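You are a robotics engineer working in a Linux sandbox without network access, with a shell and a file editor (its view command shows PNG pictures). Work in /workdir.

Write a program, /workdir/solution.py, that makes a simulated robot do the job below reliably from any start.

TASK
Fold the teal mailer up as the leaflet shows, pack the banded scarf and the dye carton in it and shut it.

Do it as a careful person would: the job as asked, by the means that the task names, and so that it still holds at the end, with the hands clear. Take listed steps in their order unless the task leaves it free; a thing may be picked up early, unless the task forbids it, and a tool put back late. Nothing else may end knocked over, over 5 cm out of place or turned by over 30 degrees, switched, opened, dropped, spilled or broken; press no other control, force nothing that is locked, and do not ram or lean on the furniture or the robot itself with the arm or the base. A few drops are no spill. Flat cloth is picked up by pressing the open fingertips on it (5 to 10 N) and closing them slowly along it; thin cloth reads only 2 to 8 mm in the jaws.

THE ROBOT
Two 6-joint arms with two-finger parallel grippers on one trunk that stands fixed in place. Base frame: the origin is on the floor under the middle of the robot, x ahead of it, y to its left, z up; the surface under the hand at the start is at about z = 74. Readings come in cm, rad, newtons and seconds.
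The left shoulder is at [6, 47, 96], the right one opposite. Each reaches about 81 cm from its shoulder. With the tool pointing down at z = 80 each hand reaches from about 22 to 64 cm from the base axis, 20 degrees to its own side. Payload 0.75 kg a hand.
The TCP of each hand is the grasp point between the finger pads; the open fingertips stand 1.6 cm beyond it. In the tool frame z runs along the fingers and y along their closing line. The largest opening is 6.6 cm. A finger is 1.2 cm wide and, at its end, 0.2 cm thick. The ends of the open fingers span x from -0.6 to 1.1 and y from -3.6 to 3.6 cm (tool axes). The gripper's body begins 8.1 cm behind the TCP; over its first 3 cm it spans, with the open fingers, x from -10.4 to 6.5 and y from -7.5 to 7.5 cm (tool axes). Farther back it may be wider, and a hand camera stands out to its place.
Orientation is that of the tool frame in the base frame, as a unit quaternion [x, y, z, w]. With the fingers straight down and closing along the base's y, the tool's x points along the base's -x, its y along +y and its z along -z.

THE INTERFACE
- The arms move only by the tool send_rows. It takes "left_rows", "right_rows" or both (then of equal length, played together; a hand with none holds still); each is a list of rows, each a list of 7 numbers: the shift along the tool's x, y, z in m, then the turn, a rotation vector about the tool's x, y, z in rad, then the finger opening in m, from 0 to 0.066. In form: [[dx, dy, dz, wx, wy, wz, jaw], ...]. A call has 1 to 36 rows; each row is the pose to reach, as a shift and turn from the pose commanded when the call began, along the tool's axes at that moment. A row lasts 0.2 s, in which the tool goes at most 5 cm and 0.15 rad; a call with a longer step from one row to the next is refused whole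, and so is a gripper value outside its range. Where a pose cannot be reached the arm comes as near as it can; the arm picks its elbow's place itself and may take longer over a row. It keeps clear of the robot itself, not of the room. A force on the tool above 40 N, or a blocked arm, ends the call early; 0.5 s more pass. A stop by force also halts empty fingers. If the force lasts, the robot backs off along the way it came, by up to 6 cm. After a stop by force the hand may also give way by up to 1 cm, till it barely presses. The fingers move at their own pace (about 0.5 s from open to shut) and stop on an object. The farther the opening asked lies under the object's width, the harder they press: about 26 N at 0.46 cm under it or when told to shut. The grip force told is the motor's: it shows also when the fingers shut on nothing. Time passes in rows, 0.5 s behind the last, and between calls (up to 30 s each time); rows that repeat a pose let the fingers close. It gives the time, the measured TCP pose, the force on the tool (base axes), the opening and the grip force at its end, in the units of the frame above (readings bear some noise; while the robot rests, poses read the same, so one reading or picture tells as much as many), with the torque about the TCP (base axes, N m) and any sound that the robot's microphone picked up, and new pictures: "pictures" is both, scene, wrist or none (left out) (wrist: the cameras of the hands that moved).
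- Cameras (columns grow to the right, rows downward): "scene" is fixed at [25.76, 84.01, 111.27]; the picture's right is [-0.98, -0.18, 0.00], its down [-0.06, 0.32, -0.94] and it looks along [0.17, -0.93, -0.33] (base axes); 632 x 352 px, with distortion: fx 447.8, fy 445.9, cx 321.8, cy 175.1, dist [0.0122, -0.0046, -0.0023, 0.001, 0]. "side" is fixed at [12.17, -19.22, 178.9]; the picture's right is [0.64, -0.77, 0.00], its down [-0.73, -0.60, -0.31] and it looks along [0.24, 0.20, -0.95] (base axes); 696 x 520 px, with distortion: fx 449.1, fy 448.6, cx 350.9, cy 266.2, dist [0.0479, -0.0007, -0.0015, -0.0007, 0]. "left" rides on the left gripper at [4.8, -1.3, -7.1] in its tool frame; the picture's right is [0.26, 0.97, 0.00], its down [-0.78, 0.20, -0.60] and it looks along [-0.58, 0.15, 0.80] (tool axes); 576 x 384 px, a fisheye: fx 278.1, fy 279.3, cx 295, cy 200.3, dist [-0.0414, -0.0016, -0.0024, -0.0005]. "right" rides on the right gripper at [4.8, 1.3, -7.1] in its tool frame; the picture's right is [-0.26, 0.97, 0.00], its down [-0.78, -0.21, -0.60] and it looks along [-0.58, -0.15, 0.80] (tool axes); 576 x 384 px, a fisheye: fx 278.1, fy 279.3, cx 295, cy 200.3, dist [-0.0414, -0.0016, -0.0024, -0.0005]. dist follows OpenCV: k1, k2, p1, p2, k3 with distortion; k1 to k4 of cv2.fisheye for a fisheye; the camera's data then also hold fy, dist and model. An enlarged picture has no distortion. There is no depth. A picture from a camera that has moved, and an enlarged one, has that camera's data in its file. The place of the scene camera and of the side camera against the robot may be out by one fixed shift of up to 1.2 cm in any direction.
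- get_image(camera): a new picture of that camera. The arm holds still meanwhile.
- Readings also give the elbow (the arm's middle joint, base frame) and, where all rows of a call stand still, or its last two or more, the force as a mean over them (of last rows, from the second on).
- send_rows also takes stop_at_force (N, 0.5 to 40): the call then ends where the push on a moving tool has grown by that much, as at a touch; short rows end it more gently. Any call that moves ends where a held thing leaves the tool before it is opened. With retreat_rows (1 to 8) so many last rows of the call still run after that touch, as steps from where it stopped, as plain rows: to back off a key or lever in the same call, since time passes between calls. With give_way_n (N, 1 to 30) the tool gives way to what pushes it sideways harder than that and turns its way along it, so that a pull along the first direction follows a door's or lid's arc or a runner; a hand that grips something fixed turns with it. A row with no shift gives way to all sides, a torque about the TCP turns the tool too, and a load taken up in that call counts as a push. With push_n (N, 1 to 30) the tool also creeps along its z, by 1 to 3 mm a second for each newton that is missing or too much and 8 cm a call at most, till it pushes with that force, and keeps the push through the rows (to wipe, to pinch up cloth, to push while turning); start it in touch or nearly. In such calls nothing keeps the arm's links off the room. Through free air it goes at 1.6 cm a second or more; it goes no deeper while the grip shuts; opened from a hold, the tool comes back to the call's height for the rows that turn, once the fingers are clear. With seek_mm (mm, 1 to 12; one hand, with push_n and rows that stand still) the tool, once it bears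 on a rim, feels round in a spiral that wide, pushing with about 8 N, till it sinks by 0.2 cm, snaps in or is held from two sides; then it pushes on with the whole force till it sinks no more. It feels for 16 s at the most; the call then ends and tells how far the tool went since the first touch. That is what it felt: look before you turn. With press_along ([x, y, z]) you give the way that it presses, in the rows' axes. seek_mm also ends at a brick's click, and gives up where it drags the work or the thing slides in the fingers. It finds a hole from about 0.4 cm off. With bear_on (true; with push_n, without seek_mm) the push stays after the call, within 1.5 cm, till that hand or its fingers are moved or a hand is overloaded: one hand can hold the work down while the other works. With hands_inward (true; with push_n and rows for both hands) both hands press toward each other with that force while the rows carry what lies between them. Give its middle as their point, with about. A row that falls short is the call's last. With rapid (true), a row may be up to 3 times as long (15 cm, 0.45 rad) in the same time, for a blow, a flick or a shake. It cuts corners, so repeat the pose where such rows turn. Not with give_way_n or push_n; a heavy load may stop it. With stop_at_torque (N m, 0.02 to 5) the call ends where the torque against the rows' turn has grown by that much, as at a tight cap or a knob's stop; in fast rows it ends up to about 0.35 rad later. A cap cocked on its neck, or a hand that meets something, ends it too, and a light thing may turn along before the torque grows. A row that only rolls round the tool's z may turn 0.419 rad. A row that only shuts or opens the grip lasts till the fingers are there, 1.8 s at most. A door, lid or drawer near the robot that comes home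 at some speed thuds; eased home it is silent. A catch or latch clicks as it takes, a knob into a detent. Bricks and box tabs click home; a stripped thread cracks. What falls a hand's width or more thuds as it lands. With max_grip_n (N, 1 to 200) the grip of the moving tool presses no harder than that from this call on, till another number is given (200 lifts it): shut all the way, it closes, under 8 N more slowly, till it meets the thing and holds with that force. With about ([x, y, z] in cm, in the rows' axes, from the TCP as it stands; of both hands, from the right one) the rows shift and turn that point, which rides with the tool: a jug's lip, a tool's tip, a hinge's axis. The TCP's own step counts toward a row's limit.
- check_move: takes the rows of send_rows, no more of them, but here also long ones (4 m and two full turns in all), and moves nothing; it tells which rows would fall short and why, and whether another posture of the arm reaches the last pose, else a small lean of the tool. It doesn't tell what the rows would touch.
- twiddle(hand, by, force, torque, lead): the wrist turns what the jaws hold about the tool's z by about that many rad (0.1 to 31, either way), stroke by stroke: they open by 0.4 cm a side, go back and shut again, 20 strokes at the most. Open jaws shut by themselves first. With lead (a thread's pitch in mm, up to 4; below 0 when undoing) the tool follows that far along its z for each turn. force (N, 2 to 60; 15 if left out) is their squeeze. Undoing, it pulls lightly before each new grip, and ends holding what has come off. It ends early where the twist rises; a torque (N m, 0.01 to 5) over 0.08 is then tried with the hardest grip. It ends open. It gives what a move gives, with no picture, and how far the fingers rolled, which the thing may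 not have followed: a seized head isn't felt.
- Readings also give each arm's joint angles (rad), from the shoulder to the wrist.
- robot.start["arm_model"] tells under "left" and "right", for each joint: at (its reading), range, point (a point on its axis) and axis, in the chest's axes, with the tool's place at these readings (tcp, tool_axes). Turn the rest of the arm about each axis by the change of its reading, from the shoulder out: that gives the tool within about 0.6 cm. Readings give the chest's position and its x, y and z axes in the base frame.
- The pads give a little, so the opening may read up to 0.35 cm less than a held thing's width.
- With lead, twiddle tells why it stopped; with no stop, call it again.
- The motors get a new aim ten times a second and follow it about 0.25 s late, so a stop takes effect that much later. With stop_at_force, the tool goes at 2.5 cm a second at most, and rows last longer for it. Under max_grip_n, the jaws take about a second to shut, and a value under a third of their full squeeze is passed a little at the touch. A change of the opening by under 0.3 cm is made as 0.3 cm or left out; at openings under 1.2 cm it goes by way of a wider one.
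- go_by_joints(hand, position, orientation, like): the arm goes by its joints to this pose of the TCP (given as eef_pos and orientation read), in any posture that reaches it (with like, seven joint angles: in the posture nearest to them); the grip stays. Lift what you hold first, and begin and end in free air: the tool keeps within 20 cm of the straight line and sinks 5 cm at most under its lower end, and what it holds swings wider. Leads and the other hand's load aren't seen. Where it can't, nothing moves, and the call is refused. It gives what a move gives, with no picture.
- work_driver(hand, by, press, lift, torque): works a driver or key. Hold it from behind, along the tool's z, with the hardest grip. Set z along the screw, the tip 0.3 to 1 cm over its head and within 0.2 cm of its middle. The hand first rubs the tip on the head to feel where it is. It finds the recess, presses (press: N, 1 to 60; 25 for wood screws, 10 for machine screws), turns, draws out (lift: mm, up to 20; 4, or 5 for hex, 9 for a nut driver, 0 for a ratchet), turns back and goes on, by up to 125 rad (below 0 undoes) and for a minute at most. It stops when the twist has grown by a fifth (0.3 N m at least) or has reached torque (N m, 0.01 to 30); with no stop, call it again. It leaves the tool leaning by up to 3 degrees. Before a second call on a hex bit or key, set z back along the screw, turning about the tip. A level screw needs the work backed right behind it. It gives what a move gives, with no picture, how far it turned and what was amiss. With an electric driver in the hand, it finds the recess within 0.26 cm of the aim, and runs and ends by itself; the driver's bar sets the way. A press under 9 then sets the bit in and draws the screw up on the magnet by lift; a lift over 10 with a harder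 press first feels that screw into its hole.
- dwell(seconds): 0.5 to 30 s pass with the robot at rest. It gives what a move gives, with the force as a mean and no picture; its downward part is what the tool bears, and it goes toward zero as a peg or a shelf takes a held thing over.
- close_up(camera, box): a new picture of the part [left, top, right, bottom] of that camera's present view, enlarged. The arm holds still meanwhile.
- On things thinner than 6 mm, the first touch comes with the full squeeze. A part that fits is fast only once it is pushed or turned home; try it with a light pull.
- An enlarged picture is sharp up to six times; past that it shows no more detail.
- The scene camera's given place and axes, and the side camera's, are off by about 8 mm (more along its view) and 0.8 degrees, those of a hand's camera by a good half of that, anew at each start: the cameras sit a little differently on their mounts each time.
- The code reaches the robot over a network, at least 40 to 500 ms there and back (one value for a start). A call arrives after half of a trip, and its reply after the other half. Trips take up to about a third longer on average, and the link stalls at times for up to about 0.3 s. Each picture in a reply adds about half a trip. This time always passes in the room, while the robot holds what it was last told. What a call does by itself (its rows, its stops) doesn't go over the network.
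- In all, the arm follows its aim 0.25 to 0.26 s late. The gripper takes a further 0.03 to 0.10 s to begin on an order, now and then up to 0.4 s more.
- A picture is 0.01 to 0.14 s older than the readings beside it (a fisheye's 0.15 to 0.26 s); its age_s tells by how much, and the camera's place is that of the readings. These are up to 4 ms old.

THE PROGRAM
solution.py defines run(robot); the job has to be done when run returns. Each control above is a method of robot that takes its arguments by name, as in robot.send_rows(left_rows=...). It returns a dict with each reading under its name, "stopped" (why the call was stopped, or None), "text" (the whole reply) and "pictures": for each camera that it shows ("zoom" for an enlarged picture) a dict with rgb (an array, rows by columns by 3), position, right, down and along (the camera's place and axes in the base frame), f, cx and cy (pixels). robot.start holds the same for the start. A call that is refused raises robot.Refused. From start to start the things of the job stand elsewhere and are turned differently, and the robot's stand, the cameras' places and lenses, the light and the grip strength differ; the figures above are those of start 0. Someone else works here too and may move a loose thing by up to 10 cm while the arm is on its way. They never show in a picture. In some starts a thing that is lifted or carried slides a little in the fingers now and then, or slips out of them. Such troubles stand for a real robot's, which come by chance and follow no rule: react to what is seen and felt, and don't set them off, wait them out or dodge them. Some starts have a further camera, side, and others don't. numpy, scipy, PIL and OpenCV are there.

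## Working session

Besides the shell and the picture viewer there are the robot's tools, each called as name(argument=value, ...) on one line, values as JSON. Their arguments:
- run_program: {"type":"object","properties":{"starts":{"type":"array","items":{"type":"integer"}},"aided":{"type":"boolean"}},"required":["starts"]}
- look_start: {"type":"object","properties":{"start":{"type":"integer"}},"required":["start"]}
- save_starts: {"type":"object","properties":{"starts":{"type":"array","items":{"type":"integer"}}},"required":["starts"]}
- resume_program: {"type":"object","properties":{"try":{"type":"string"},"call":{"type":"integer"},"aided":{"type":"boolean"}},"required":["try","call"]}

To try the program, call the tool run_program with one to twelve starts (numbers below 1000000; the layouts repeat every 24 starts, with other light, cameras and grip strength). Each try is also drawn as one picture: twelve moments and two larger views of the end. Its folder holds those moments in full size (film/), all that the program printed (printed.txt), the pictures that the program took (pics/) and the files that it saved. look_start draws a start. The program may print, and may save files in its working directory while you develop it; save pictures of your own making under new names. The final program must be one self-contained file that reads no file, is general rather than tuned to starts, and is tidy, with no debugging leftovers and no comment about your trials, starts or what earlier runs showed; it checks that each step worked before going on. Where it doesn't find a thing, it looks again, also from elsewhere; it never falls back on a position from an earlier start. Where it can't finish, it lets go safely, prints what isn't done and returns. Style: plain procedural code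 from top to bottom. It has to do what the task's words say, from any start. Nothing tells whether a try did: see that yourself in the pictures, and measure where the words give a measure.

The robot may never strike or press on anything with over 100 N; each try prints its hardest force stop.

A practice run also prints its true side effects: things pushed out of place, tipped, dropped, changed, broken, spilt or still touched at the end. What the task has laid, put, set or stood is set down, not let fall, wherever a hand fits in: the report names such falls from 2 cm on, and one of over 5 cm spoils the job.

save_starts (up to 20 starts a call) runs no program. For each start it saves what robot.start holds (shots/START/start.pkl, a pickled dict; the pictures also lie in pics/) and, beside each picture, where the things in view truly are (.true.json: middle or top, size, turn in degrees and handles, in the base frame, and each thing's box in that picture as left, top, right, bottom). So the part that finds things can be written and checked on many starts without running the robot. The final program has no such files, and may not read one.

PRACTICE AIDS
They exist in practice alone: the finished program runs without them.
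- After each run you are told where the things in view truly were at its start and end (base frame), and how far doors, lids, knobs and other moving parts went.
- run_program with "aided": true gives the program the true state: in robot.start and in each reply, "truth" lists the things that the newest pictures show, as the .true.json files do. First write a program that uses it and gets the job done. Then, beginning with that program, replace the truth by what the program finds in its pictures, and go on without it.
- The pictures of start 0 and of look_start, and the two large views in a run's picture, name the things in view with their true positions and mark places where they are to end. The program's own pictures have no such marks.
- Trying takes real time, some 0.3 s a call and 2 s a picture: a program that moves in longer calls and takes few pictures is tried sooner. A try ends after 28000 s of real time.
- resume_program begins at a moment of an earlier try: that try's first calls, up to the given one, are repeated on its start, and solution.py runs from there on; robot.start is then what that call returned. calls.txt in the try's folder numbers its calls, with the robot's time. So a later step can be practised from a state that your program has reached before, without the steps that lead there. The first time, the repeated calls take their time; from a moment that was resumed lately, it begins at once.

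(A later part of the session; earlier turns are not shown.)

```bash
cd /workdir; cat src/f_fold.py
```

```text
# ---------------------------------------------------------------- poses in the mailer's frame
# Every pose is written for the left hand and the mailer's left side. The right hand takes its mirror image.

def leaning(azimuth, tilt, housing):
    """Tool axes: the fingers point toward azimuth, tilted from straight down; the housing faces its own azimuth."""
    a = np.radians(azimuth)
    return about([np.sin(a), -np.cos(a), 0], tilt) @ about(UP, housing) @ np.diag([-1.0, 1, -1])


def spot(hand, point, lean, jaw, finger=0, force=(0, 0, 0)):
    """The pose with a fingertip (finger 0: the middle of both) at point. The lean may also be given as tool axes."""
    rot = lean if np.ndim(lean) == 2 else leaning(*lean)
    p = np.asarray(point, float) - rot @ fingertip(jaw, finger)
    flip, axes = np.array([-SIDE[hand], 1, 1]), mailer_axes()
    return Pose(in_world(p * flip), axes @ (rot * flip[:, None] * flip[[1, 0, 2]]), jaw, axes @ (np.array(force) * flip),
                finger * flip[0])


def flap_frame(hand, name, angle):
    """A panel's turn and shift when it is folded to angle; a dict gives the angles of several creases."""
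    angles = {key: W.angle[key.replace("left", hand)] for key in PANELS}
    return panel_frames({**angles, **(angle if isinstance(angle, dict) else {name: angle})})[name]


def flap_point(hand, name, angle, along, radius, gap=0.1):
    """The point that lies radius from a flap's crease and gap off its outer face."""
    _, point, direction, _ = PANELS[name]
    rot, shift = flap_frame(hand, name, angle)
    return rot @ ([*point, -gap] + radius * np.cross(UP, [*direction, 0]) + along * np.abs([*direction, 0])) + shift


def on_flap(hand, name, angle, along, radius, lean, jaw, finger=0, push=0, bear=0, gap=0.1):
    """A fingertip on the outer face of a flap: it pushes the flap on, and bears toward its crease."""
    force = flap_frame(hand, name, angle)[0] @ (push * UP - bear * np.cross(UP, [*PANELS[name][2], 0]))
    return spot(hand, flap_point(hand, name, angle, along, radius, gap), lean, jaw, finger, force)


def shifted(pose, shift):
    return pose._replace(p=pose.p + shift)


def present(hand, jaw=None):
    arm = W.arm[hand]
    return Pose(*arm.goal, arm.jaw if jaw is None else jaw)


def carried(pose, goal):
    """The pose that a hand has when the mailer, and the hand with it, has gone to goal."""
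    swing = mailer_axes(goal) @ mailer_axes().T
    return pose._replace(p=in_world(in_mailer(pose.p), goal), rot=swing @ pose.rot, force=swing @ pose.force)


def viewpoint(hand, point, lean):
    """A pose to look from. It follows the mailer as far as the arms reach well."""
    return carried(spot(hand, point, lean, OPEN), np.clip(W.pose, (34, 3, np.radians(-100)), (39, 21, np.radians(-75))))


def home(hand):
    """Beside the mailer and above it, with the camera on it."""
    return viewpoint(hand, (-18, -1, 18), (0, 8, 0))


def look(*hands, changed=()):
    """Brings the mailer's pose and crease angles up to date. The changed creases may stand at any angle."""
    fly(**{hand: [home(hand)] for hand in hands})
    cams = pictures(*hands)
    track(cams, changed)
    return cams


def look_while_held(hand, changed=()):
    """A look with the free hand, once the other holds the mailer. It must still be where that hand went for it."""
    before = W.pose
    look(hand, changed=changed)
    if np.abs(pose_change(W.pose, before) * [1, 1, 15]).max() > 1.5:
        raise Blocked("the mailer has moved")


def go(hand, *poses, **options):
    play({hand: poses}, **options)


def wait(seconds):
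    take_readings(W.robot.dwell(seconds=seconds))


# ---------------------------------------------------------------- holding the mailer still

def hold(hand, place, lean, jaw=0.0, force=10, height=0.4, way=()):
    """Presses the mailer on the table with the fingertips; less hard where the arm is stiff, and leaning more far out."""
    def at(z, down=0):
        return spot(hand, (*place, height + z), (lean[0], tilt, lean[2]), jaw, force=(0, 0, -down))
    for tilt in lean[1] + np.arange(0, 13, 3):
        if posture(W.arm[hand], at(0))[0][1] < np.radians(63):
            break
    fly(**{hand: [*way, at(9), at(2)]})
    go(hand, at(0.5), speed=0.7, free=True)
    go(hand, at(0), at(0, force / 2), speed=0.4)
    go(hand, at(0, force * np.interp(np.linalg.norm(W.reply[hand + "_force"]), (16, 27), (1, 0.5))), speed=0.4)


def hold_side_flap(hand):
    hold(hand, (-18, 0), (-30, 27, 150), OPEN, 9)


def hold_side_wall(hand, force=7, inward=1.0):
    hold(hand, (inward - 9, -2.5), (0, 54, 180), 4.0, force, 7.0, [spot(hand, (-19, -2, 17), (0, 30, 150), 4.0)])


def let_go(hand, height=9):
    go(hand, present(hand), shifted(present(hand), UP), speed=1)
    go(hand, shifted(present(hand), (height - 1) * UP), free=True)


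def at_front_wall(hand, x, y, z, jaw, down=0):
    return spot(hand, (x, y, z), (0, 32, 180), jaw, force=(0, 0, -down))


def pinch_front_wall(hand, down=5):
    fly(**{hand: [at_front_wall(hand, -15, -6, 16, 3.5), at_front_wall(hand, -5.5, -5.8, 8.5, 3.5)]})
    go(hand, at_front_wall(hand, -3.6, -5.65, 4, 3.5), speed=1, free=True)
    go(hand, at_front_wall(hand, -3.6, -5.65, 4, 0), speed=0.1, hold=3)
    go(hand, at_front_wall(hand, -3.6, -5.65, 4, 0, down), speed=0.5)


def free_front_wall(hand):
    go(hand, present(hand), speed=1)
    go(hand, present(hand, 3.5), hold=2)
    go(hand, at_front_wall(hand, -5.5, -5.8, 8.5, 3.5), at_front_wall(hand, -15, -6, 16, 3.5), free=True)


# ---------------------------------------------------------------- front wall, back wall and ears

def lift_edge(hand, name, along, radius, lean, finger, arc):
    """Sets an open finger on the table beside a low flap, bears against the flap's edge and leads it up the arc."""
    def beside(gap, height, down=0, bear=0, angle=0):
        angles = {**dict.fromkeys(PANELS, 0), name: angle}
        pose = on_flap(hand, name, angles, along, radius + gap, lean, 6.0, finger, bear=bear, gap=-height)
        return pose._replace(force=pose.force - down * UP)

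    def deeper(pose):
        return shifted(pose, rise * pose.rot[:, 2])
    rise = np.clip(flap_point(hand, name, {}, along, radius, 0)[2], 0.15, 1.5)
    fly(**{hand: [beside(0.7, 8), beside(0.7, 2.5)]})
    for down, bear in ((2, 6), (3, 7.5), (1, 6), (4, 8)):
        go(hand, beside(0.7, 0.6), speed=0.7, free=True)
        go(hand, beside(0.7, 0, down), beside(0, 0, down), beside(0, 0, down / 2, bear), speed=0.15)
        go(hand, beside(0, 0, 0, bear), deeper(beside(0, 0, 0, bear, 13 + np.degrees(rise / radius))), speed=0.3)
        if W.reply[hand + "_finger_force"] > 1.2:
            go(hand, *map(deeper, arc), speed=0.5, hold=8)
            break
        go(hand, beside(0.7, 5), beside(0.7, 2), speed=1)
    if W.reply[hand + "_finger_force"] < 0.4:
        raise Blocked("the finger slips off the flap's edge")


def loosen_ear(wall):
    """Bends the left ear of a flat wall up, so that a finger can get under it."""
    name, lean = f"left {wall} ear", (0, 5, 90)
    y, place, grip = {"back": (8.3, 4.5, (20, 30, 90)), "front": (-8.0, -4.5, (8, 26, 40))}[wall]
    hold("right", (-6.5, place), grip)
    look_while_held("left")
    arc = [on_flap("left", name, a, y, 5.17, lean, 6.0, 1, bear=b, gap=0) for a, b in ((22, 5.5), (38, 4.5))]
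    lift_edge("left", name, y, 5.17, lean, 1, arc)
    go("left", *[on_flap("left", name, a, y, r, lean, 6.0, 1, gap=0) for a, r in ((38, 5.5), (30, 6.5), (40, 9))], speed=1)
    let_go("right")


def raise_wall(wall):
    """Slides a finger under the loosened ear and on under the wall, and swings the wall up."""
    place, grip, lean, track, arc = {
        "back": ((-4.5, 0.3), (52, 37, 25), (-15, 57, 75), ((-15.2, 9.5), (-13.5, 9.8), (-9.6, 10.4)),
                 ((10, -8, 5.0, (-12, 56, 68)), (25, -7.3, 5.4, (-8, 62, 60)), (45, -7, 5.6, (-11, 79, 35)),
                  (70, -7, 5.6, (-13, 79, 14)), (85, -7, 5.6, (-14, 76, 7)), (100, -7, 5.6, (-14, 73, 0)))),
        "front": ((-4.3, -0.4), (0, 31, 15), (-12, 57, 80), ((-15.2, -9.3), (-13.5, -9.5), (-9.6, -10.1)),
                  ((11, -8.3, 4.7, (-12, 59, 85)), (25, -7.6, 4.9, (-12, 65, 88)), (42, -7.3, 5.1, (-8, 70, 92)),
                   (65, -7.3, 5.2, (-2, 70, 95)), (88, -7.3, 5.2, (5, 65, 95))))}[wall]
    hold("right", place, grip)
    look_while_held("left", [f"left {wall} ear"])
    start, y = track[0], track[0][1]
    fly(left=[spot("left", (-18, y, 9), (0, 25, 80), OPEN, 1), spot("left", (-16, y, 1.7), lean, OPEN, 1)])
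    go("left", spot("left", (*start, 0.5), lean, OPEN, 1), speed=0.6, free=True)
    go("left", *[spot("left", (*point, 0.42), lean, OPEN, 1) for point in track[1:]], speed=0.7)
    poses = [on_flap("left", wall, a, x, r, way, OPEN, 1) for a, x, r, way in arc]
    go("left", *poses, speed=1.2, hold=10)
    go("left", *poses[:1:-1], on_flap("left", wall, 36, -19, 5.6, arc[2][3], OPEN, 1), speed=1.5)
    fly(left=[spot("left", (-20, y / 2, 13), (0, 45, 50), OPEN)])
    let_go("right", 12)


def crease_front_wall():
    """Folds the half-raised front wall far inward and holds it there, so that it springs back to upright."""
    def at_edge(angle, tilt, push=1):
        pose = on_flap("left", "front", angle, -2.6, 6.2, (90, tilt, 0), 6.0, -1, push)
        return shifted(pose, 1.3 * pose.rot[:, 2])

    def on_face(angle, radius, push=0, bear=0):
        return on_flap("left", "front", angle, -2.6, radius, (90, 20, 0), 6.0, -1, push, bear)
    hold_side_flap("right")
    look_while_held("left")
    angle = W.angle["front"]
    before = shifted(at_edge(angle, 9, 0), -0.9 * mailer_axes()[:, 1])
    fly(left=[shifted(before, 6 * UP), before])
    go("left", *[at_edge(a, t) for a, t in ((angle, 9), (55, 15), (70, 20)) if a >= angle],
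       *[on_face(*k) for k in ((85, 5.0, 2, 0), (105, 5.0, 2, 1), (125, 5.1, 3, 2), (140, 5.2, 3, 1), (150, 5.2, 3, 1))],
       speed=0.8)
    wait(SETTING)
    go("left", *[on_face(a, 5.3) for a in (145, 130, 110, 90, 78)], spot("left", (-2.6, -8, 11), (90, 20, 0), 6.0, -1), speed=1.5)
    let_go("right")


def behind_back_wall(hand, angle, x, push=0, bear=0):
    lean = [np.interp(angle, (45, 70, 90, 110, 150), k) for k in ((-10, -25, -40, -60, -68), (68, 76, 70, 60, 58),
                                                                  (48, 5, -28, -58, -62))]
    return on_flap(hand, "back", angle, x, np.interp(angle, (50, 120, 158), (5.8, 5.0, 5.6)), lean, OPEN, 1, push, bear)


def crease_back_wall():
    """Folds the half-raised back wall far inward and holds it there, so that it springs back to upright."""
    hold_side_flap("right")
    look_while_held("left")
    angle = min(W.angle["back"] + 1.2 * min(W.angle["left back ear"], 0), 75) - 8      # clear behind the ear's tip
    fly(left=[spot("left", (-20, 3, 13), (0, 45, 35), OPEN), behind_back_wall("left", angle, -19)])
    go("left", behind_back_wall("left", angle, -7.3), speed=2)
    go("left", *[behind_back_wall("left", a, -7.3, push, bear)
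                 for a, push, bear in ((70, 1, 0), (90, 1, 1), (110, 2, 2), (130, 2, 2), (145, 3, 1), (158, 3, 1))], speed=1)
    wait(2.5 * SETTING)
    go("left", *[behind_back_wall("left", a, -7.3) for a in (150, 130, 110, 90, 70)], behind_back_wall("left", 70, -19),
       speed=1.5)
    fly(left=[spot("left", (-20, 3, 13), (0, 45, 10), OPEN)])
    let_go("right")


def fold_ear(hand, wall):
    """Pushes an ear of a raised wall far inward and holds it there, so that it springs back to square."""
    name, y = f"left {wall} ear", {"back": 7.6, "front": -7.6}[wall]
    leans = {"back": ((5, 50, 90), (8, 51, 95), (14, 54, 105)), "front": ((0, 45, 110), (0, 45, 110), (-14, 52, 120))}[wall]

    def at(angle, radius=None, push=0, upright=None):
        lean = [np.interp(angle, (45, 80, 163), k) for k in zip(*leans)]
        angles = {name: angle, wall: upright or min(W.angle[wall], 88)}
        return on_flap(hand, name, angles, y, radius or np.interp(angle, (0, 145), (4.55, 4.3)), lean, 0, push=push, gap=0.2)
    hold_side_flap(OTHER[hand])
    look_while_held(hand)
    start = min(W.angle[f"{hand} {wall} ear"], 40)
    fly(**{hand: [spot(hand, (-18, y * 0.6, 9), leans[0], 0), shifted(at(start - 14, 7.5), 1.5 * UP), at(start - 14, 7.5)]})
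    go(hand, at(start - 25), speed=1, free=True)
    go(hand, *[at(a, push=1) for a in (start + 15, 55, 80)], *[at(a, push=1, upright=88) for a in (120, 145, 163)], speed=1)
    wait(SETTING)
    go(hand, *[at(a, upright=90) for a in (145, 120, 80)], spot(hand, (-13, y * 0.2, 5), leans[0], 0),
       spot(hand, (-17, 0, 11), leans[0], 0), speed=1.5)
    let_go(OTHER[hand])


def straighten_walls():
    """Pushes the back and the front wall upright again after the work on their ears."""
    def behind(angle, x):
        lean = [np.interp(angle, (60, 75, 91), k) for k in ((-15, -20, -25), (70, 72, 72), (30, 15, 0))]
        return on_flap("right", "back", angle, x, 5.0, lean, OPEN, 1)
    hold_side_flap("left")
    look_while_held("right")
    if W.angle["back"] < UPRIGHT:
        start = W.angle["back"] - 10
        fly(right=[spot("right", (-20, 5, 11), (0, 50, 50), OPEN, 1), behind(start, -19)])
        go("right", behind(start, -7.3), speed=2, free=True)
        go("right", behind(80, -7.3), behind(93, -7.3), speed=0.7, hold=20)
        go("right", behind(75, -7.3), behind(75, -19), spot("right", (-20, 2, 11), (0, 50, 50), OPEN, 1), speed=1.5)
    if W.angle["front"] < UPRIGHT:
        lean = (60, 22, 0)
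        outside = on_flap("right", "front", W.angle["front"] - 12, -4.5, 5.0, lean, 5.0, -1)
        fly(right=[spot("right", (-14, -7, 13), lean, 5.0, -1), shifted(outside, 5 * UP), outside])
        go("right", on_flap("right", "front", 95, -4.5, 5.0, lean, 5.0, -1), speed=0.7, hold=5)
        go("right", outside, shifted(outside, 5 * UP), spot("right", (-14, -7, 13), lean, 5.0, -1), speed=1.5)
    let_go("left")


# ---------------------------------------------------------------- the side walls

ROLL_AT = -0.8


def curl(outer, top, inner):
    return {"left outer": outer, "left top": top, "left inner": inner}


def across(tilt):
    """The lean with the jaws across the side wall, tilted outward."""
    return np.degrees(np.arctan2(6, tilt)), np.hypot(6, tilt), -90


def at_flap_end(hand, angles, depth, lean, jaw, finger, bear=0, out=0):
    pose = on_flap(hand, "left inner", curl(*angles), ROLL_AT, 6.0 + out, lean, jaw, finger, bear=bear, gap=0)
    return shifted(pose, -depth * UP)


def loosen_side(hand):
    """Bends the end of a flat side flap up, so that a finger can get under it."""
    lean = (0, 20, -85)
    arc = [at_flap_end(hand, (0, top, inner), 0, (0, tilt, -85), 6.0, -1, bear)
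           for top, inner, tilt, bear in ((12, 14, 8, 5.5), (13, 32, 14, 5), (13, 47, 18, 4.5))]
    lift_edge(hand, "left inner", ROLL_AT, 6.0, (0, 5, -85), -1, arc)
    go(hand, at_flap_end(hand, (0, 13, 44), 0, lean, 6.0, -1, out=0.5), at_flap_end(hand, (0, 10, 35), 0, lean, 6.0, -1, out=1.6),
       spot(hand, (-23.3, ROLL_AT, 3), lean, 6.0, -1), speed=1)


def raise_side(hand):
    """Gets the shut fingers under the loosened side flap, swings it up and lets it spring back half way."""
    lean = (0, 20, -85)

    def under(angles, jaw):
        return on_flap(hand, "left inner", curl(*angles), ROLL_AT, 4.4, lean, jaw, 1)
    go(hand, spot(hand, (-23.3, ROLL_AT, 3), lean, 0, -1), hold=2)
    go(hand, spot(hand, (-22.8, ROLL_AT, 0.6), lean, 0, 1), speed=0.7, free=True)
    go(hand, spot(hand, (-22.1, ROLL_AT, 0.6), lean, 0, 1),
       *[at_flap_end(hand, a, depth, lean, 0, 1) for a, depth in (((2, 8, 30), 2.3), ((20, 8, 33), 2.0), ((45, 8, 33), 1.7))],
       speed=0.6)
    go(hand, under((62, 7, 30), 3), under((82, 7, 30), 5.5), speed=1, hold=3)
    go(hand, under((60, 3, 25), 5.5), *[at_flap_end(hand, a, depth, lean, 5.5, 1)
                                        for a, depth in (((45, 0, 19), 1.5), ((33, 0, 19), 1.0), ((33, 0, 19), -3))],
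       speed=1.2, free=True)


def roll_side(hand):
    """Pushes the half-raised side flap upright, and breaks its top crease over the ears."""
    lean = (*across(18)[:2], -85)

    def pressing(angles, radius, inward, down, jaw):
        return spot(hand, flap_point(hand, "left inner", curl(*angles), ROLL_AT, radius), lean, jaw, 1, (inward, 0, -down))
    rest = [W.angle[f"{hand} {part}"] for part in ("outer", "top", "inner")]
    rest[0] -= 8
    fly(**{hand: [at_flap_end(hand, rest, -3, lean, 5.5, 1)]})
    go(hand, at_flap_end(hand, rest, 4.0, lean, 5.5, 1), speed=1.2, free=True)
    go(hand, at_flap_end(hand, (45, 3, 24), 4.4, lean, 5.5, 1),
       *[on_flap(hand, "left inner", curl(a, 5, 25), ROLL_AT, 0.6, lean, 5.5, 1) for a in (62, 78, 90)], speed=0.7)
    go(hand, pressing((91, 20, 35), 0.5, 3, 1, 5.5), pressing((91, 55, 30), 0.4, 3, 3, 4), pressing((91, 90, 30), 0.2, 1, 6, 3),
       pressing((91, 90, 30), 0.2, 1, 9, 3), speed=0.3, hold=6)
    go(hand, pressing((91, 90, 35), 0.8, 0, 2, 2.0), pressing((91, 90, 50), 1.4, 0, 2, 1.7), speed=0.3)


def push_up_side(hand):
    """Pushes a side flap upright whose top crease is already broken, with the inner finger on the flap's end."""
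    def over(angles, radius, jaw):
        return spot(hand, flap_point(hand, "left inner", curl(*angles), ROLL_AT, radius), across(25), jaw, 1)
    outer, top, _ = rest = [W.angle[name] for name in side_flap(hand)]
    fly(**{hand: [shifted(over(rest, 4.8, OPEN), 4 * UP)]})
    go(hand, over(rest, 4.8, OPEN), over((outer, top, 174 - outer - top), 4.8, OPEN), over((70, 62, 56), 4.0, 4.4),
       over((88, 78, 42), 3.4, 3.4), speed=0.5)


def squeeze_side(hand, clicks):
    """Squeezes the outer and the inner wall together, then draws the inner one down with a light grip till both tabs click."""
    def astride(angles, outer, inner):
        a = flap_point(hand, "left outer", curl(*angles), ROLL_AT, outer)
        b = flap_point(hand, "left inner", curl(*angles), ROLL_AT, inner)
        tilt = np.degrees(np.arctan2((b - a)[2], (b - a)[0]))
        return spot(hand, b, across(tilt), min(np.linalg.norm(b - a) - 0.2, OPEN), 1)

    def at(z, jaw, down=0):
        return spot(hand, (max(jaw, 1) / 2 - 9.5, ROLL_AT, z), across(0), jaw, force=(0, 0, -down))
    go(hand, astride((90, 88, 45), 3.0, 3.2), astride((90, 88, 55), 2.0, 4.6), speed=0.5)
    for low, grip in ((1.6, 12), (1.3, 15), (1.6, 9), (1.1, 12), (1.4, 17)):
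        go(hand, at(low + 0.2, 2.6), at(low, 2.0), at(low + 0.2, 1.4), at(low + 0.5, 0.5), speed=0.2, hold=2)
        go(hand, at(low + 0.5, 1.3), at(2.5, 1.3), speed=0.4, hold=2)
        go(hand, at(2.5, 0), hold=6, max_grip_n=grip)
        go(hand, at(0.9, 0, 5), at(0.9, 0, 5), at(0.9, 0, 5), at(1.3, 0), speed=0.3)
        go(hand, spot(hand, (-9, ROLL_AT, 1.5), across(0), 2.5), hold=3, max_grip_n=200)
        if W.clicks >= clicks:
            break
    go(hand, spot(hand, (-9, ROLL_AT, 8.5), across(0), 2.5), speed=2, free=True)


def press_side(hand):
    """Presses on the side wall's top, so that its tabs sink all the way into their slots."""
    W.angle.update(dict.fromkeys(side_flap(hand), 90))
    go(hand, *[spot(hand, (-8.9, ROLL_AT, z), across(5), 0) for z in (8.5, 8, 7.3)], speed=0.5, free=True)
    go(hand, *[spot(hand, (-8.9, ROLL_AT, 6.6), across(5), 0, force=(0, 0, -down)) for down in (0, 8)], speed=0.3, hold=3)


def lift_side(hand):
    pinch_front_wall(OTHER[hand])
    look_while_held(hand)
    if sum(W.angle[name] for name in side_flap(hand)) < 15:
        loosen_side(hand)
    else:
        fly(**{hand: [spot(hand, (-23.3, ROLL_AT, z), (0, 20, -85), 0, -1) for z in (9, 3)]})
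    raise_side(hand)
    fly(**{hand: [home(hand)]})
    free_front_wall(OTHER[hand])


def latch_side(hand, clicks):
    pinch_front_wall(OTHER[hand])
    look_while_held(hand)
    if W.angle[hand + " top"] + W.angle[hand + " inner"] < 60:
        roll_side(hand)
    else:
        push_up_side(hand)
    squeeze_side(hand, clicks)
    if W.clicks >= clicks:
        press_side(hand)
    let_go(hand, 7)
    fly(**{hand: [home(hand)]})
    free_front_wall(OTHER[hand])


# ---------------------------------------------------------------- wings, tuck flap and lid

def fold_wing(hand):
    """Pinches a wing from above, turns it far inward and holds it there, so that it springs back to square."""
    def at(angle, jaw, above=0):
        rot, shift = flap_frame(hand, "left wing", {"left wing": angle, "lid": 90 - W.angle["back"]})
        return spot(hand, rot @ [-12.4, 19.5 + above, HALF] + shift, rot @ [[-1, 0, 0], [0, 0, -1], [0, -1, 0]], jaw)
    hold_side_wall(OTHER[hand])
    look_while_held(hand)
    start = W.angle[hand + " wing"]
    fly(**{hand: [at(start, 5, 4)]})
    go(hand, at(start, 5), speed=1, free=True)
    go(hand, at(start, 0), hold=2)
    go(hand, *[at(a, 0) for a in np.linspace(start, 155, 11)], speed=1)
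    wait(2 * SETTING)
    go(hand, *[at(a, 0) for a in (135, 120, 105, 96)], speed=1.5)
    go(hand, at(96, 3), hold=2)
    go(hand, at(96, 3, 4), spot(hand, (-18, -1, 19), (0, 0, 80), 3), free=True)
    let_go(OTHER[hand])


def fold_tuck():
    """Pinches the tuck flap from above and turns it forward."""
    def at(angle, jaw, back=0, lid=0):
        rot = about([1, 0, 0], angle + lid) @ leaning(0, 25, 0)
        point = flap_point("left", "tuck", {"back": 90, "lid": lid, "tuck": angle}, -3, 4.0, -HALF)
        return spot("left", point - back * rot[:, 2], rot, jaw)
    hold_side_wall("right")
    look_while_held("left")
    start = W.angle["tuck"]
    fly(left=[spot("left", (-14, 0, 26), (0, 15, 0), 5), at(start, 5, 4)])
    go("left", at(start, 5), speed=1, free=True)
    go("left", at(start, 0), hold=2)
    go("left", *[at(a, 0, 0, -a / 10) for a in np.linspace(start, 100, 6)[1:]], speed=1)
    wait(SETTING)
    go("left", at(80, 0), at(66, 0), speed=1.5)
    go("left", at(66, 3), hold=2)
    go("left", at(66, 3, 4), free=True)
    fly(left=[spot("left", (-16, -4, 22), (50, 40, 0), OPEN)])
    let_go("right")


def shut_lid():
    """With one finger on the tuck flap and one on the lid, leads the flap in behind the front wall; presses the lid down."""
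    def point(name, radius, lid, tuck):
        return flap_point("left", name, {"back": 90, "lid": lid, "tuck": tuck}, -3, radius, 0.05)

    def on_tuck(lid, tuck, tilt, jaw, above=0):
        return spot("left", point("tuck", 3.4, lid, tuck) + above * UP, (90, tilt, 0), jaw, -1)

    def on_lid(lid, tilt, jaw, down=0):
        return spot("left", point("lid", 7.9, lid, 90), (90, tilt, 0), jaw, 1, (0, 0, -down))
    hold_side_wall("right", 6, 0.05)
    look_while_held("left")
    lid, tuck = W.angle["back"] + W.angle["lid"] - 90, W.angle["tuck"]
    fly(left=[spot("left", (-14, -2, 25), (0, 8, 0), 5, -1), on_tuck(lid, tuck, 0, 5, 4)])
    go("left", on_tuck(lid, tuck, 0, 5, 0.6), speed=1, free=True)
    go("left", on_tuck(lid, tuck, 0, 5), on_tuck(lid, max(tuck, 75), 0, 5),
       *[on_tuck(max(lid, k[0]), *k[1:]) for k in ((10, 95, 0, 5), (20, 110, 0, 3.5), (35, 118, 5, 3.6), (50, 118, 18, 3.7),
                                                   (60, 118, 26, 3.8), (70, 116, 30, 4.2))], speed=0.5)
    go("left", on_lid(73, 25, 5.5), on_lid(80, 15, 6), on_lid(90, 10, 6, 3), on_lid(90, 10, 6, 8), speed=0.4)
    wait(SETTING)
    let_go("left", 8)
    let_go("right")
```

```bash
cd /workdir; cat src/w_run.py src/x_dev.py
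```

```text
# ---------------------------------------------------------------- the job

def back_off():
    """Frees both hands after a move that was cut short: first the one that moved, then the one that holds the mailer."""
    def attempt(hand, pose, **options):
        with suppress(Blocked, Stuck):
            go(hand, pose, **options)
    hands = sorted(HANDS, key=lambda hand: hand not in W.busy)
    if W.source and W.reply["right_grip_width"] > W.arm["right"].jaw + 4:
        with suppress(Blocked, Stuck):
            put_back()
    for hand in hands:
        jaw = max(W.arm[hand].jaw, min(W.reply[hand + "_grip_width"] + 3, OPEN))
        attempt(hand, present(hand, jaw), hold=2)
        for shift in (-4 * W.arm[hand].goal[1][:, 2], 7 * UP):
            attempt(hand, shifted(present(hand, jaw), shift), speed=1.5, max_grip_n=200)


def fold(action, args, least, changed, yaw=-90, reach=24, clicks=0):
    """Does one step of the folding, again if need be, until each crease in least stands near its angle or beyond it."""
    for tries in range(5):
        lacking = [f"the {name} panel does not stay folded" for name in least if W.angle[name] < least[name] - 2 * tries]
        lacking += ["the side wall's tabs do not click home"] * (W.clicks < clicks)
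        if not lacking:
            return
        if tries == 4:
            raise Stuck(lacking[0])
        try:
            stage(yaw, reach)
            action(*args)
        except Blocked:
            back_off()
        look(*HANDS, changed=changed)


def lift_wall(wall):
    if W.angle[f"left {wall} ear"] < 9:
        loosen_ear(wall)
    raise_wall(wall)


def get_ready(robot):
    W.robot, W.reply, W.angle = robot, robot.start, dict.fromkeys(PANELS, 0.0)
    for hand in HANDS:
        W.arm[hand] = make_arm(robot.start, hand)
        fit_mount(hand)
    find_blank()
    calibrate(VIEWS[:4])
    map_table(survey(-28, -12))
    stage(-90, 24, (1.0, 1.2, 0.06))
    calibrate(VIEWS)


def raise_walls():
    for wall in ("back", "front"):
        fold(lift_wall, [wall], {wall: 30}, [wall, f"left {wall} ear"])
    fold(crease_front_wall, [], {"front": 72}, ["front"])
    fold(crease_back_wall, [], {"back": 87}, ["back"])


def fold_ears():
    for hand in HANDS:
        for wall in ("back", "front"):
            fold(fold_ear, [hand, wall], {f"{hand} {wall} ear": 72}, [f"{hand} {wall} ear"])
    fold(straighten_walls, [], {"back": 86, "front": 85}, ["back", "front"])


def fold_sides():
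    for hand, yaw, reach in (("right", -90, 24), ("left", -80, 10)):
        flap, clicks = side_flap(hand), W.clicks + 2
        fold(lift_side, [hand], {flap[0]: 20}, flap, yaw, reach)
        fold(latch_side, [hand, clicks], {flap[0]: 80, flap[2]: 80}, flap, yaw, min(reach, 12.5), clicks)


def pack_goods():
    pack(SCARF, 2 * HALF)
    pack(CARTON, 2 * HALF + SCARF.height)


def shut_box():
    for hand in ("right", "left"):
        fold(fold_wing, [hand], {hand + " wing": 86}, [hand + " wing"], -88, 10)
    fold(fold_tuck, [], {"tuck": 44}, ["tuck"], -88, 10)
    fold(shut_lid, [], {"lid": 85}, ["lid", "tuck"], -88, 10)


def run(robot):
    to_do = [(raise_walls, "raising the front and back walls"), (fold_ears, "folding the ears in"),
             (fold_sides, "rolling the side walls in"), (pack_goods, "packing the scarf and the carton"),
             (shut_box, "shutting the lid")]
    try:
        get_ready(robot)
        while to_do:
            to_do[0][0]()
            to_do.pop(0)
        print("The mailer is folded, packed and shut.")
    except (Stuck, Blocked, robot.Refused, ValueError) as trouble:
        with suppress(robot.Refused):
            back_off()
        print(f"Stopped: {trouble}. Not done: {', '.join(name for _, name in to_do)}.")


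import pickle, time, traceback, sys
np.set_printoptions(precision=2, suppress=True, linewidth=200)
AIDED = False; LOOKS = []; LOG = []; BIAS = np.zeros(3); TR = {}; TC = [-9]; T0 = time.time()
def truth(): return TR
def tpose(T):
    m = T['teal mailer']; a = np.radians(m['yaw'])
    for n, sg in (('back wall', 1), ('front wall', -1)):
        if n in T:
            d = (np.array(T[n]['pivot']) - m['centre']) * sg; b = np.arctan2(d[1], d[0]) - np.pi / 2
            a = a + np.pi * np.round((b - a) / np.pi); break
    if 'left outer wall' in T and 'right outer wall' in T:
        d = np.array(T['right outer wall']['pivot']) - T['left outer wall']['pivot']; a = np.arctan2(d[1], d[0])
    return W.pose + pose_change([m['centre'][0], m['centre'][1], a], W.pose)
def short(n): return ''.join(w[0] for w in n.split()) if ' ' in n else n
def key_of(n): return n.replace(' wall top',' top').replace(' wall','').replace('lid wing','wing').replace('tuck flap','tuck')
def tangles(T0):
    T={key_of(n):t for n,t in T0.items() if 'now' in t}; A={k:t['now'] for k,t in T.items()}
    def ang(k,sg):
        d=mailer_axes().T@np.array(T[k]['axis'])*(1 if k.startswith('left') else -1); return np.degrees(np.arctan2(d[2]*sg,d[1]))
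    for s in HANDS:
        if s+' front ear' in T: A.setdefault('front',ang(s+' front ear',-1))
        if s+' back ear' in T: A.setdefault('back',ang(s+' back ear',1))
    for s in HANDS:
        if s+' wing' in T and 'back' in A: A.setdefault('lid',(ang(s+' wing',1)-A['back']+90)%360-90)
    return A
def astr(A): return ' '.join(f"{short(n)}={v:.0f}" for n, v in sorted(A.items()) if abs(v) > 1.5)
def pstr(p): return f"({p[0]:.1f},{p[1]:.1f},{np.degrees(p[2]):.0f})"
def where(): return '/'.join(f.name for f in traceback.extract_stack()[:-2] if f.filename.endswith('solution.py') and f.name not in ('run','guarded','look','fold','track','<module>','play','go','fly','<listcomp>'))
def say(*a): print(f"[{W.reply['clock']:.0f}]", *a, file=open('log.txt','a'), flush=True)
_take = take_readings
def take_readings(reply):
    odd=[l for l in reply.get('text','').split('\n') if l.strip() and not l.startswith(('left_','right_','chest','clock','truth','stops so far','picture')) and 'joints allow' not in l]
    if 'left_joint angles' in reply:
        _take(reply); LOG.append(dict(where=' '.join(f'{f.name}:{f.lineno}' for f in traceback.extract_stack()[:-1] if f.filename.endswith('solution.py') and f.name not in ('run','guarded','fold','play','go')), pose=W.pose,
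            reply={k:v for k,v in reply.items() if k not in ('pictures','text','truth')}, arms={h:dict(goal=a.goal,force=a.force,jaw=a.jaw,now=tool_pose(h),q=a.q,offset=a.offset,lead=a.lead,command=a.command) for h,a in W.arm.items()}))
    if odd: say('  TEXT',where(),' / '.join(odd)[:200])
    if reply.get('pictures') and reply['clock'] > TC[0] + 3: TR.clear()
    if reply.get('pictures'): TC[0] = reply['clock']; TR.update({t['name'].replace('teal mailer ', ''): t for t in reply.get('truth', [])})
def keep(kind, cams, **k):
    LOOKS.append(dict(kind=kind, where=where(), clock=W.reply['clock'], cams=[dict(c, rgb=cv2.imencode('.png', c['rgb'])[1]) for c in cams], truth=dict(TR),
        pose=None if W.pose is None else W.pose.copy(), angle=dict(W.angle), hands={h:(*tool_pose(h),W.reply[h+'_grip_width']) for h in HANDS}, **k))
_track = globals().get('track')
def track(cams, changed=()):
    keep('track', cams, changed=list(changed)); old = dict(W.angle)
    if not AIDED: _track(cams, changed)
    has = 'teal mailer' in TR
    if has: tp, ta = tpose(TR) + W.bias, tangles(TR); LOOKS[-1].update(tpose=tp, tangle=ta)
    if AIDED and has: W.pose = tp; W.angle.update(ta)
    err = ''
    if has and not AIDED: err = ' ERR '+pstr(W.pose-tp)+' '+' '.join(f'{short(k)}{W.angle[k]-v:+.0f}' for k,v in ta.items() if abs(W.angle[k]-v)>5)
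    say(where(), pstr(W.pose), ' '.join(f"{short(k)}={v:.0f}" for k,v in W.angle.items() if abs(v-old[k])>3 or k in changed)+err)
_fit_thing = fit_thing
def fit_thing(goods, cams, place):
    keep('thing', cams, name=goods.name, near=place); p = _fit_thing(goods, cams, place); t = TR.get(goods.name); e = ''
    if t: e = p-[*t['centre'][:2],t['foot_top_z'][1],np.radians(t['yaw'])]; e[3]=(np.degrees(e[3])+90)%180-90
    say(where(), goods.name, 'in mailer', in_mailer(p[:3]), 'moved', p[:3]-place[:3], 'ERR', e, 'grip', W.reply['right_grip_width']); return p
_fit_arms = fit_arms
def fit_arms(views):
    e = _fit_arms(views); W.last = (len(views), e); W.views = list(views); return e
_calibrate = calibrate
def calibrate(views):
    _calibrate(views); W.bias = W.pose - tpose(TR) if 'teal mailer' in TR else np.zeros(3); say('cal', W.last[0], round(W.last[1], 3), pstr(W.pose), 'err', pstr(W.pose - tpose(TR)) if 'teal mailer' in TR else '', *[np.degrees(a.offset).round(1) for a in W.arm.values()])
_map_table = map_table
def map_table(cams):
    keep('survey', cams); _map_table(cams); np.save('room.npy', W.room)
_next_leg = next_leg
def next_leg(goal):
    g = _next_leg(goal); say('slide', pstr(W.pose), '>', pstr(g), 'goal', pstr(goal)); return g
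_back_off = back_off
def back_off():
    e = sys.exc_info(); say('BLOCKED', str(e[1])[:110], [f'{f.name}:{f.lineno}' for f in traceback.extract_tb(e[2])][1:]); _back_off()
def save_state(name):
    pickle.dump({k: (None if k == 'source' else v) for k, v in vars(W).items() if k != 'robot'}, open(name + '.state', 'wb')); say('STATE', name, f'real {time.time()-T0:.0f}')
def guarded(robot, state, *steps):
    try:
        if state: vars(W).update(pickle.load(open(state, 'rb'))); W.robot = robot; take_readings(robot.start)
        else: get_ready(robot); save_state('ready')
        for f in steps: f(); save_state(f.__name__)
        print('DONE', W.reply['clock'])
    except Exception as e: print('ERR', W.reply['clock'], str(e)[:100]); say('ERR', type(e).__name__, str(e)[:100], [f'{f.name}:{f.lineno}' for f in traceback.extract_tb(sys.exc_info()[2])])
    finally: pickle.dump(LOOKS, open('looks.pkl', 'wb')); pickle.dump(LOG, open('log.pkl', 'wb'))
def probe(label, hand='right', cams=('left', 'right', 'scene')):
    T = {}
    for c in cams:
        r = W.robot.get_image(camera=c); T.update({t['name'].replace('teal mailer ', ''): t for t in r.get('truth', [])})
    A = tangles(T); p, rot = tool_pose(hand); h = hand
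    say('PROBE', label, ' '.join(f"{short(k)}={A[k]:.1f}" for k in (h+' outer', h+' top', h+' inner', 'back', 'front', h+' back ear', h+' front ear') if k in A),
        'tip', in_mailer(p+rot@[0.38,0,1.6]).round(1), 'F', (np.array(W.reply[h+'_force'])@mailer_axes()).round(), 'g', W.reply[h+'_grip_width'], W.reply[h+'_finger_force'],
        'tilt', T.get('teal mailer', {}).get('tilt'), T.get('teal mailer', {}).get('foot_top_z'), 'clicks', W.clicks)
```

```bash
cd /workdir; cat src/c_model.py src/e_track.py
```

```text
# ---------------------------------------------------------------- the mailer
# Its frame: origin in the middle of the bottom, x to the right side wall, y to the lid.

HALF = 0.15


def mirrored(half):
    return half + [(-x, y) for x, y in half[::-1]]


def make_panels():
    """name: (parent, point on the crease, direction of the crease, outline in the flat blank)"""
    ear = [(9.0, 5.97), (13.76, 5.97), (14.17, 6.4), (14.17, 10.09), (11.68, 11.49), (9.0, 11.66)]
    notch = [(0.0, -10.8), (0.55, -10.94), (0.95, -11.33), (1.1, -11.86)]
    corner = [(7.7, 26.28), (7.55, 27.05), (7.09, 27.78), (6.33, 28.29), (5.62, 28.44)]
    wing = [(8.22, 12.23), (9.02, 12.32), (9.9, 12.68), (10.76, 13.27), (11.76, 14.26), (12.65, 15.39),
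            (13.52, 16.78), (13.52, 20.25), (8.22, 22.13)]
    panels = {
        "base": (None, None, None, mirrored([(9.33, -5.65), (9.33, 5.65)])),
        "front": ("base", (0, -5.65), (-1, 0), mirrored(notch + [(9.0, -11.86), (9.0, -5.65)])[:-1]),
        "back": ("base", (0, 5.65), (1, 0), mirrored([(9.0, 5.65), (9.0, 11.96)])),
        "lid": ("back", (0, 11.96), (1, 0), mirrored([(8.22, 11.96), (8.22, 22.86)])),
        "tuck": ("lid", (0, 22.86), (1, 0), mirrored([(7.7, 22.86)] + corner))}
    for hand, s in SIDE.items():
        for name, parent, x, outline in (
                ("outer", "base", 9.33, [(9.33, -5.75), (15.63, -5.75), (15.63, 5.75), (9.33, 5.75)]),
                ("top", hand + " outer", 15.63, [(15.63, -5.33), (16.3, -5.32), (16.3, 5.32), (15.63, 5.33)]),
                ("inner", hand + " top", 16.3, [(16.3, -5.32), (22.3, -5.03), (22.3, 5.03), (16.3, 5.32)]),
                ("front ear", "front", 9.0, [(x, -y) for x, y in ear[::-1]]),
                ("back ear", "back", 9.0, ear),
                ("wing", "lid", 8.22, wing)):
            panels[hand + " " + name] = (parent, (s * x, 0), (0, -s), [(s * a, b) for a, b in outline][::s])
    return panels


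PANELS = make_panels()
SLOTS = [[(x - 0.25, y - 1.2), (x - 0.25, y + 1.2), (x + 0.25, y + 1.2), (x + 0.25, y - 1.2)]
         for x in (-8.65, 8.65) for y in (-2.96, 2.96)]


def mailer_axes(pose=None):
    return about(UP, np.degrees((W.pose if pose is None else pose)[2]))


def in_world(points, pose=None):
    """Base-frame place of points given in the mailer's frame, with z from the table."""
    pose = W.pose if pose is None else pose
    return np.asarray(points, float) @ mailer_axes(pose).T + [pose[0], pose[1], TABLE]


def in_mailer(points):
    return (np.asarray(points, float) - [W.pose[0], W.pose[1], TABLE]) @ mailer_axes()


def panel_frames(angle):
    """For each panel, the turn and shift that take it from the flat blank to its place at these crease angles."""
    frames = {}
    for name, (parent, point, direction, _) in PANELS.items():
        rot, shift = frames.get(parent, (np.eye(3), np.zeros(3)))
        if parent and angle.get(name, 0):
            step, pivot = about([*direction, 0], angle[name]), np.array([*point, HALF])
            rot, shift = rot @ step, shift + rot @ (pivot - step @ pivot)
        frames[name] = rot, shift
    return frames


def on_panel(name, point, angle):
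    rot, shift = panel_frames(angle)[name]
    return rot @ point + shift


def flat_outline():
    """Points on the cut edges of the flat blank's upper face, and the outward normals there."""
    outlines = [np.array(p[3], np.float32) for p in PANELS.values()]
    points, normals = [], []
    for i, outline in enumerate(outlines + [np.array(s) for s in SLOTS]):
        for a, b in zip(outline, np.roll(outline, -1, 0)):
            length = np.linalg.norm(b - a)
            normal = np.array([b[1] - a[1], a[0] - b[0]]) / length
            for s in np.arange(0.2, length - 0.19, 0.25) if length > 0.6 else []:
                q = a + (b - a) * s / length
                on_tab = abs(q[0]) > 22.2 and 1.6 < abs(q[1]) < 4.3
                beside = tuple(map(float, q + 0.08 * normal))
                joined = i < len(outlines) and any(cv2.pointPolygonTest(o, beside, False) >= 0 for o in outlines)
                if not on_tab and not joined:
                    points.append([*q, 2 * HALF])
                    normals.append([*normal, 0])
    return np.array(points), np.array(normals)


FLAT_POINTS, FLAT_NORMALS = flat_outline()


def surface_points(name, step=2.0):
    """A grid of points on a panel of the flat blank, clear of its edges."""
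    outline = np.array(PANELS[name][3], np.float32)
    low, high = outline.min(0), outline.max(0)
    grid = [(x, y) for x in np.arange(low[0] + 1.2, high[0], step) for y in np.arange(low[1] + 1.2, high[1], step)]
    return np.array([(x, y, HALF) for x, y in grid if cv2.pointPolygonTest(outline, (float(x), float(y)), True) > 0.9]).reshape(-1, 3)


SURFACE = {name: surface_points(name) for name in PANELS}


def folded(points, angle):
    """Where the points of each panel lie in the mailer's frame at these crease angles."""
    return np.vstack([points[name] @ rot.T + shift for name, (rot, shift) in panel_frames(angle).items()])


def pose_change(goal, start):
    """The shift and the shortest turn from one pose of the mailer to another."""
    d = np.asarray(goal, float) - start
    return np.array([d[0], d[1], (d[2] + np.pi) % (2 * np.pi) - np.pi])


# ---------------------------------------------------------------- following the mailer while it is folded

NAMES = list(PANELS)
FLAP_SHAPES = ((0, 0, 0), (0, 8, 20), (18, 4, 20), (35, 4, 21), (50, 8, 25), (45, 30, 35), (52, 55, 58), (52, 72, 10), (90, 90, 90))


def make_edges():
    """A map of the flat blank's panels, 0.1 cm a pixel; points on their outlines, with normal, panel and whether cut."""
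    labels, found = np.full((640, 640), -1, np.int32), []
    shapes = [(i, PANELS[name][3]) for i, name in enumerate(NAMES)] + [(-1, slot) for slot in SLOTS]
    for i, outline in shapes:
        cv2.fillPoly(labels, [np.int32((np.array(outline) * 10 + 320) * 16)], i, shift=4)
    for i, outline in shapes:
        for a, b in zip(np.array(outline), np.roll(outline, -1, 0)):
            length = np.linalg.norm(b - a)
            normal = np.array([b[1] - a[1], a[0] - b[0]]) / length
            for q in np.linspace(a, b, 2 * int(length / 0.45) + 1)[1::2]:
                if not (abs(q[0]) > 22.2 and 1.6 < abs(q[1]) < 4.3):
                    beside = labels[tuple(np.rint((q + 0.12 * normal) * 10 + 320).astype(int)[::-1])]
                    found.append(([*q, HALF], [*normal, 0], max(i, 0), beside in (-1, max(i, 0))))
    return labels, *map(np.array, zip(*found))


LABELS, EDGE_POINT, EDGE_NORMAL, EDGE_PANEL, EDGE_CUT = make_edges()


def hangs_on(name, crease):
    return name == crease or name != "base" and hangs_on(PANELS[name][0], crease)


MOVES = np.array([[hangs_on(name, crease) for crease in NAMES] for name in NAMES])
RIMS = [np.vstack([np.linspace([*a, z], [*b, z], 1 + int(np.hypot(*np.subtract(a, b)) / 2.5), endpoint=False)
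                   for a, b in zip(p[3], p[3][1:] + p[3][:1])]) for p in PANELS.values() for z in (HALF,)]


def prepared(cam):
    """The camera with what the fit needs: how teal each pixel is, and whether it is card (1), hand (0) or neither (-1)."""
    rgb = cv2.GaussianBlur(cam["rgb"].astype(np.float32), (0, 0), 0.7)
    card = colours(cam)[0]
    dark = cv2.morphologyEx(np.uint8((rgb.max(2) < 70) & ~card), cv2.MORPH_OPEN, np.ones((5, 5)))
    known = cv2.erode(1 - dark, np.ones((7, 7)), borderValue=0)
    return dict(cam, teal=np.clip(rgb[..., 1] - rgb[..., 0], 0, None), known=known, sign=known * (2.0 * card - 1))


def world_frames(state):
    """Turns and shifts of all panels in the base frame. A state is the pose, then the crease angles in degrees."""
    rots, shifts = map(np.array, zip(*panel_frames(dict(zip(NAMES, state[3:]))).values()))
    return mailer_axes(state) @ rots, in_world(shifts, state)


def first_hit(rots, shifts, eye, points, skip=None):
    """How far behind each point its line of sight meets a panel; below 0 the point is hidden."""
    start, way = np.einsum("pi,pij->pj", eye - shifts, rots)[:, None], (points - eye) @ rots
    t = (HALF - start[..., 2]) / (way[..., 2] + 1e-9)
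    u, v = (np.clip((start[..., k] + t * way[..., k]) * 10 + 320.5, 0, 639).astype(int) for k in (0, 1))
    panel = np.arange(len(NAMES))[:, None]
    return (np.where((LABELS[v, u] == panel) & (panel != skip) & (t > 0), t, np.inf).min(0) - 1) * np.linalg.norm(points - eye, axis=1)


def match_edges(cam, rots, shifts, reach):
    """For each edge point at which the teal must end: place, panel, miss in pixels (nan: not found), and its gradient."""
    eye, rot = cam["position"], rots[EDGE_PANEL]
    middle, normal, face = np.einsum("nij,nj->ni", rot, EDGE_POINT) + shifts[EDGE_PANEL], np.einsum("nij,nj->ni", rot, EDGE_NORMAL), rot[..., 2]
    view, along = (eye - middle) / np.linalg.norm(eye - middle, axis=1)[:, None], np.cross(face, normal)
    side = np.sign(np.sum(face * view, 1))[:, None]
    out = np.cross(along, view) * side
    out /= np.linalg.norm(out, axis=1)[:, None]
    behind = first_hit(rots, shifts, eye, middle + 0.35 * out)
    use = (first_hit(rots, shifts, eye, middle - 0.3 * normal, EDGE_PANEL) > -0.1) & (
        np.isinf(behind) | EDGE_CUT & (behind > 0.3) & (np.sum(normal * view, 1) > 0.3))
    points = (middle + HALF * np.where(EDGE_CUT[:, None], side * face, out))[use]
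    uv, n = edge_normals(cam, points, along[use], out[use])
    seen, strength = find_drop(cam["teal"], uv, n, reach, 0.5)
    miss = np.where((strength > 6) & (pick(cam["known"], seen) > 0), np.sum((seen - uv) * n, 1), np.nan)
    gradient = np.stack([np.sum((project(cam, points + d) - uv) * n, 1) for d in np.eye(3) / 100], 1) * 100
    keep = pick(cam["known"], uv) > 0
    return points[keep], EDGE_PANEL[use][keep], miss[keep], gradient[keep]


def refine(cams, state, slack, reaches):
    """Moves the state so that the model's edges fall on those seen. Slack tells how freely each of its numbers moves."""
    prior = state
    for reach in reaches:
        rots, shifts = world_frames(state)
        points, panel, miss, gradient = map(np.concatenate, zip(*[match_edges(cam, rots, shifts, reach) for cam in cams]))
        axes = np.array([UP] + [rot @ [*PANELS[name][2], 0] * np.pi / 180 for name, rot in zip(NAMES[1:], rots[1:])])
        pivots = np.array([rot @ [*(PANELS[name][1] or (0, 0)), HALF] for name, rot in zip(NAMES, rots)]) + shifts
        turns = (np.cross(points, gradient) @ axes.T - gradient @ np.cross(axes, pivots).T) * MOVES[panel]
        jac = np.column_stack([gradient[:, :2], turns[:, 0], 0 * miss, turns[:, 1:]])
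        jac, miss, step = np.nan_to_num(jac[np.isfinite(miss)]), miss[np.isfinite(miss)], np.zeros(len(state))
        for _ in range(3):
            weighted = jac.T / (1 + ((miss - jac @ step) / (0.3 * reach)) ** 2) / (3 * reach)
            step = np.linalg.solve(weighted @ jac + np.diag(slack ** -2.0), weighted @ miss + (prior - state) / slack ** 2)
        state = state + step
    return state


def agreement(cams, state):
    """How well the mailer in this state explains the pictures, by the area it covers and by its edges."""
    rots, shifts = world_frames(state)
    total, points = 0, np.vstack([rim @ rot.T + shift for rim, rot, shift in zip(RIMS, rots, shifts)])
    for cam in cams:
        mask = np.zeros(cam["sign"].shape, np.uint8)
        for rim in np.split(np.int32(project(cam, points) * 4), np.cumsum([len(rim) for rim in RIMS])[:-1]):
            cv2.fillPoly(mask, [rim], 1, shift=2)
        total += cam["sign"][mask > 0].sum() / 25
        total += np.sum(np.nan_to_num(1.5 / (1 + (match_edges(cam, rots, shifts, 4)[2] / 2.5) ** 4)) - 0.5)
    return total


def with_angles(state, names, angles):
    state = state.copy()
    state[[3 + NAMES.index(name) for name in names]] = angles
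    return state


def side_flap(hand):
    return [f"{hand} {part}" for part in ("outer", "top", "inner")]


def settled(state):
    """The state within what the box allows: a rolled-in side wall holds its ears square and the walls near upright."""
    angle = dict(zip(NAMES, state[3:]))
    for hand in HANDS:
        if angle[hand + " outer"] > 82 and sum(angle[name] for name in side_flap(hand)) > 255:
            state = with_angles(state, side_flap(hand) + [hand + " front ear", hand + " back ear"], 90)
            state = with_angles(state, ["front", "back"], np.clip([angle["front"], angle["back"]], 85, 92))
    return with_angles(state, ["lid"], min(angle["lid"], 91))


def search_creases(cams, state, creases, gain):
    """Tries other angles for these creases, one after the other, and takes those that agree better by gain."""
    groups = [([name], np.arange(-12, 115, 9)) for name in NAMES[1:] if not name.endswith(("outer", "top", "inner"))]
    groups += [(side_flap(hand), FLAP_SHAPES) for hand in HANDS]
    if W.angle["tuck"] > 30:
        groups.append((["lid", "tuck"], [(lid, 90) for lid in (60, 70, 80, 90)]))
    for names, shapes in groups:
        if names[0] in creases:
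            slack = with_angles(np.full(len(state), 1e-4), names, 15)
            tries = sorted((settled(with_angles(state, names, shape)) for shape in shapes), key=lambda s: -agreement(cams, s))
            best = max((settled(refine(cams, s, slack, (8, 4))) for s in tries[:3]), key=lambda s: agreement(cams, s))
            if agreement(cams, best) > agreement(cams, state) + gain:
                state = best
    return state


def track(cams, changed=()):
    """Brings the mailer's pose and crease angles up to date from pictures. The changed creases may stand at any angle."""
    cams, angles = [prepared(cam) for cam in cams], [W.angle[name] for name in NAMES]
    rigid, slack = (np.r_[3, 3, 0.2, np.full(len(NAMES), degrees)] for degrees in (1e-4, 3))
    found = []
    for pose in (W.pose, W.pose + pose_change(search_pose(cams)[0], W.pose)):
        state = search_creases(cams, refine(cams, np.r_[pose, angles], rigid, (20, 12, 6)), changed, 2)
        found.append(settled(refine(cams, state, with_angles(slack, changed, 10), (10, 6, 4, 3))))
    state = found[int(agreement(cams, found[1]) > agreement(cams, found[0]) + 15)]
    if len(cams) > 1:
        state = settled(refine(cams, search_creases(cams, state, NAMES, 8), slack, (6, 4, 3)))
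    W.pose, W.angle = state[:3], dict(zip(NAMES, state[3:]))
```

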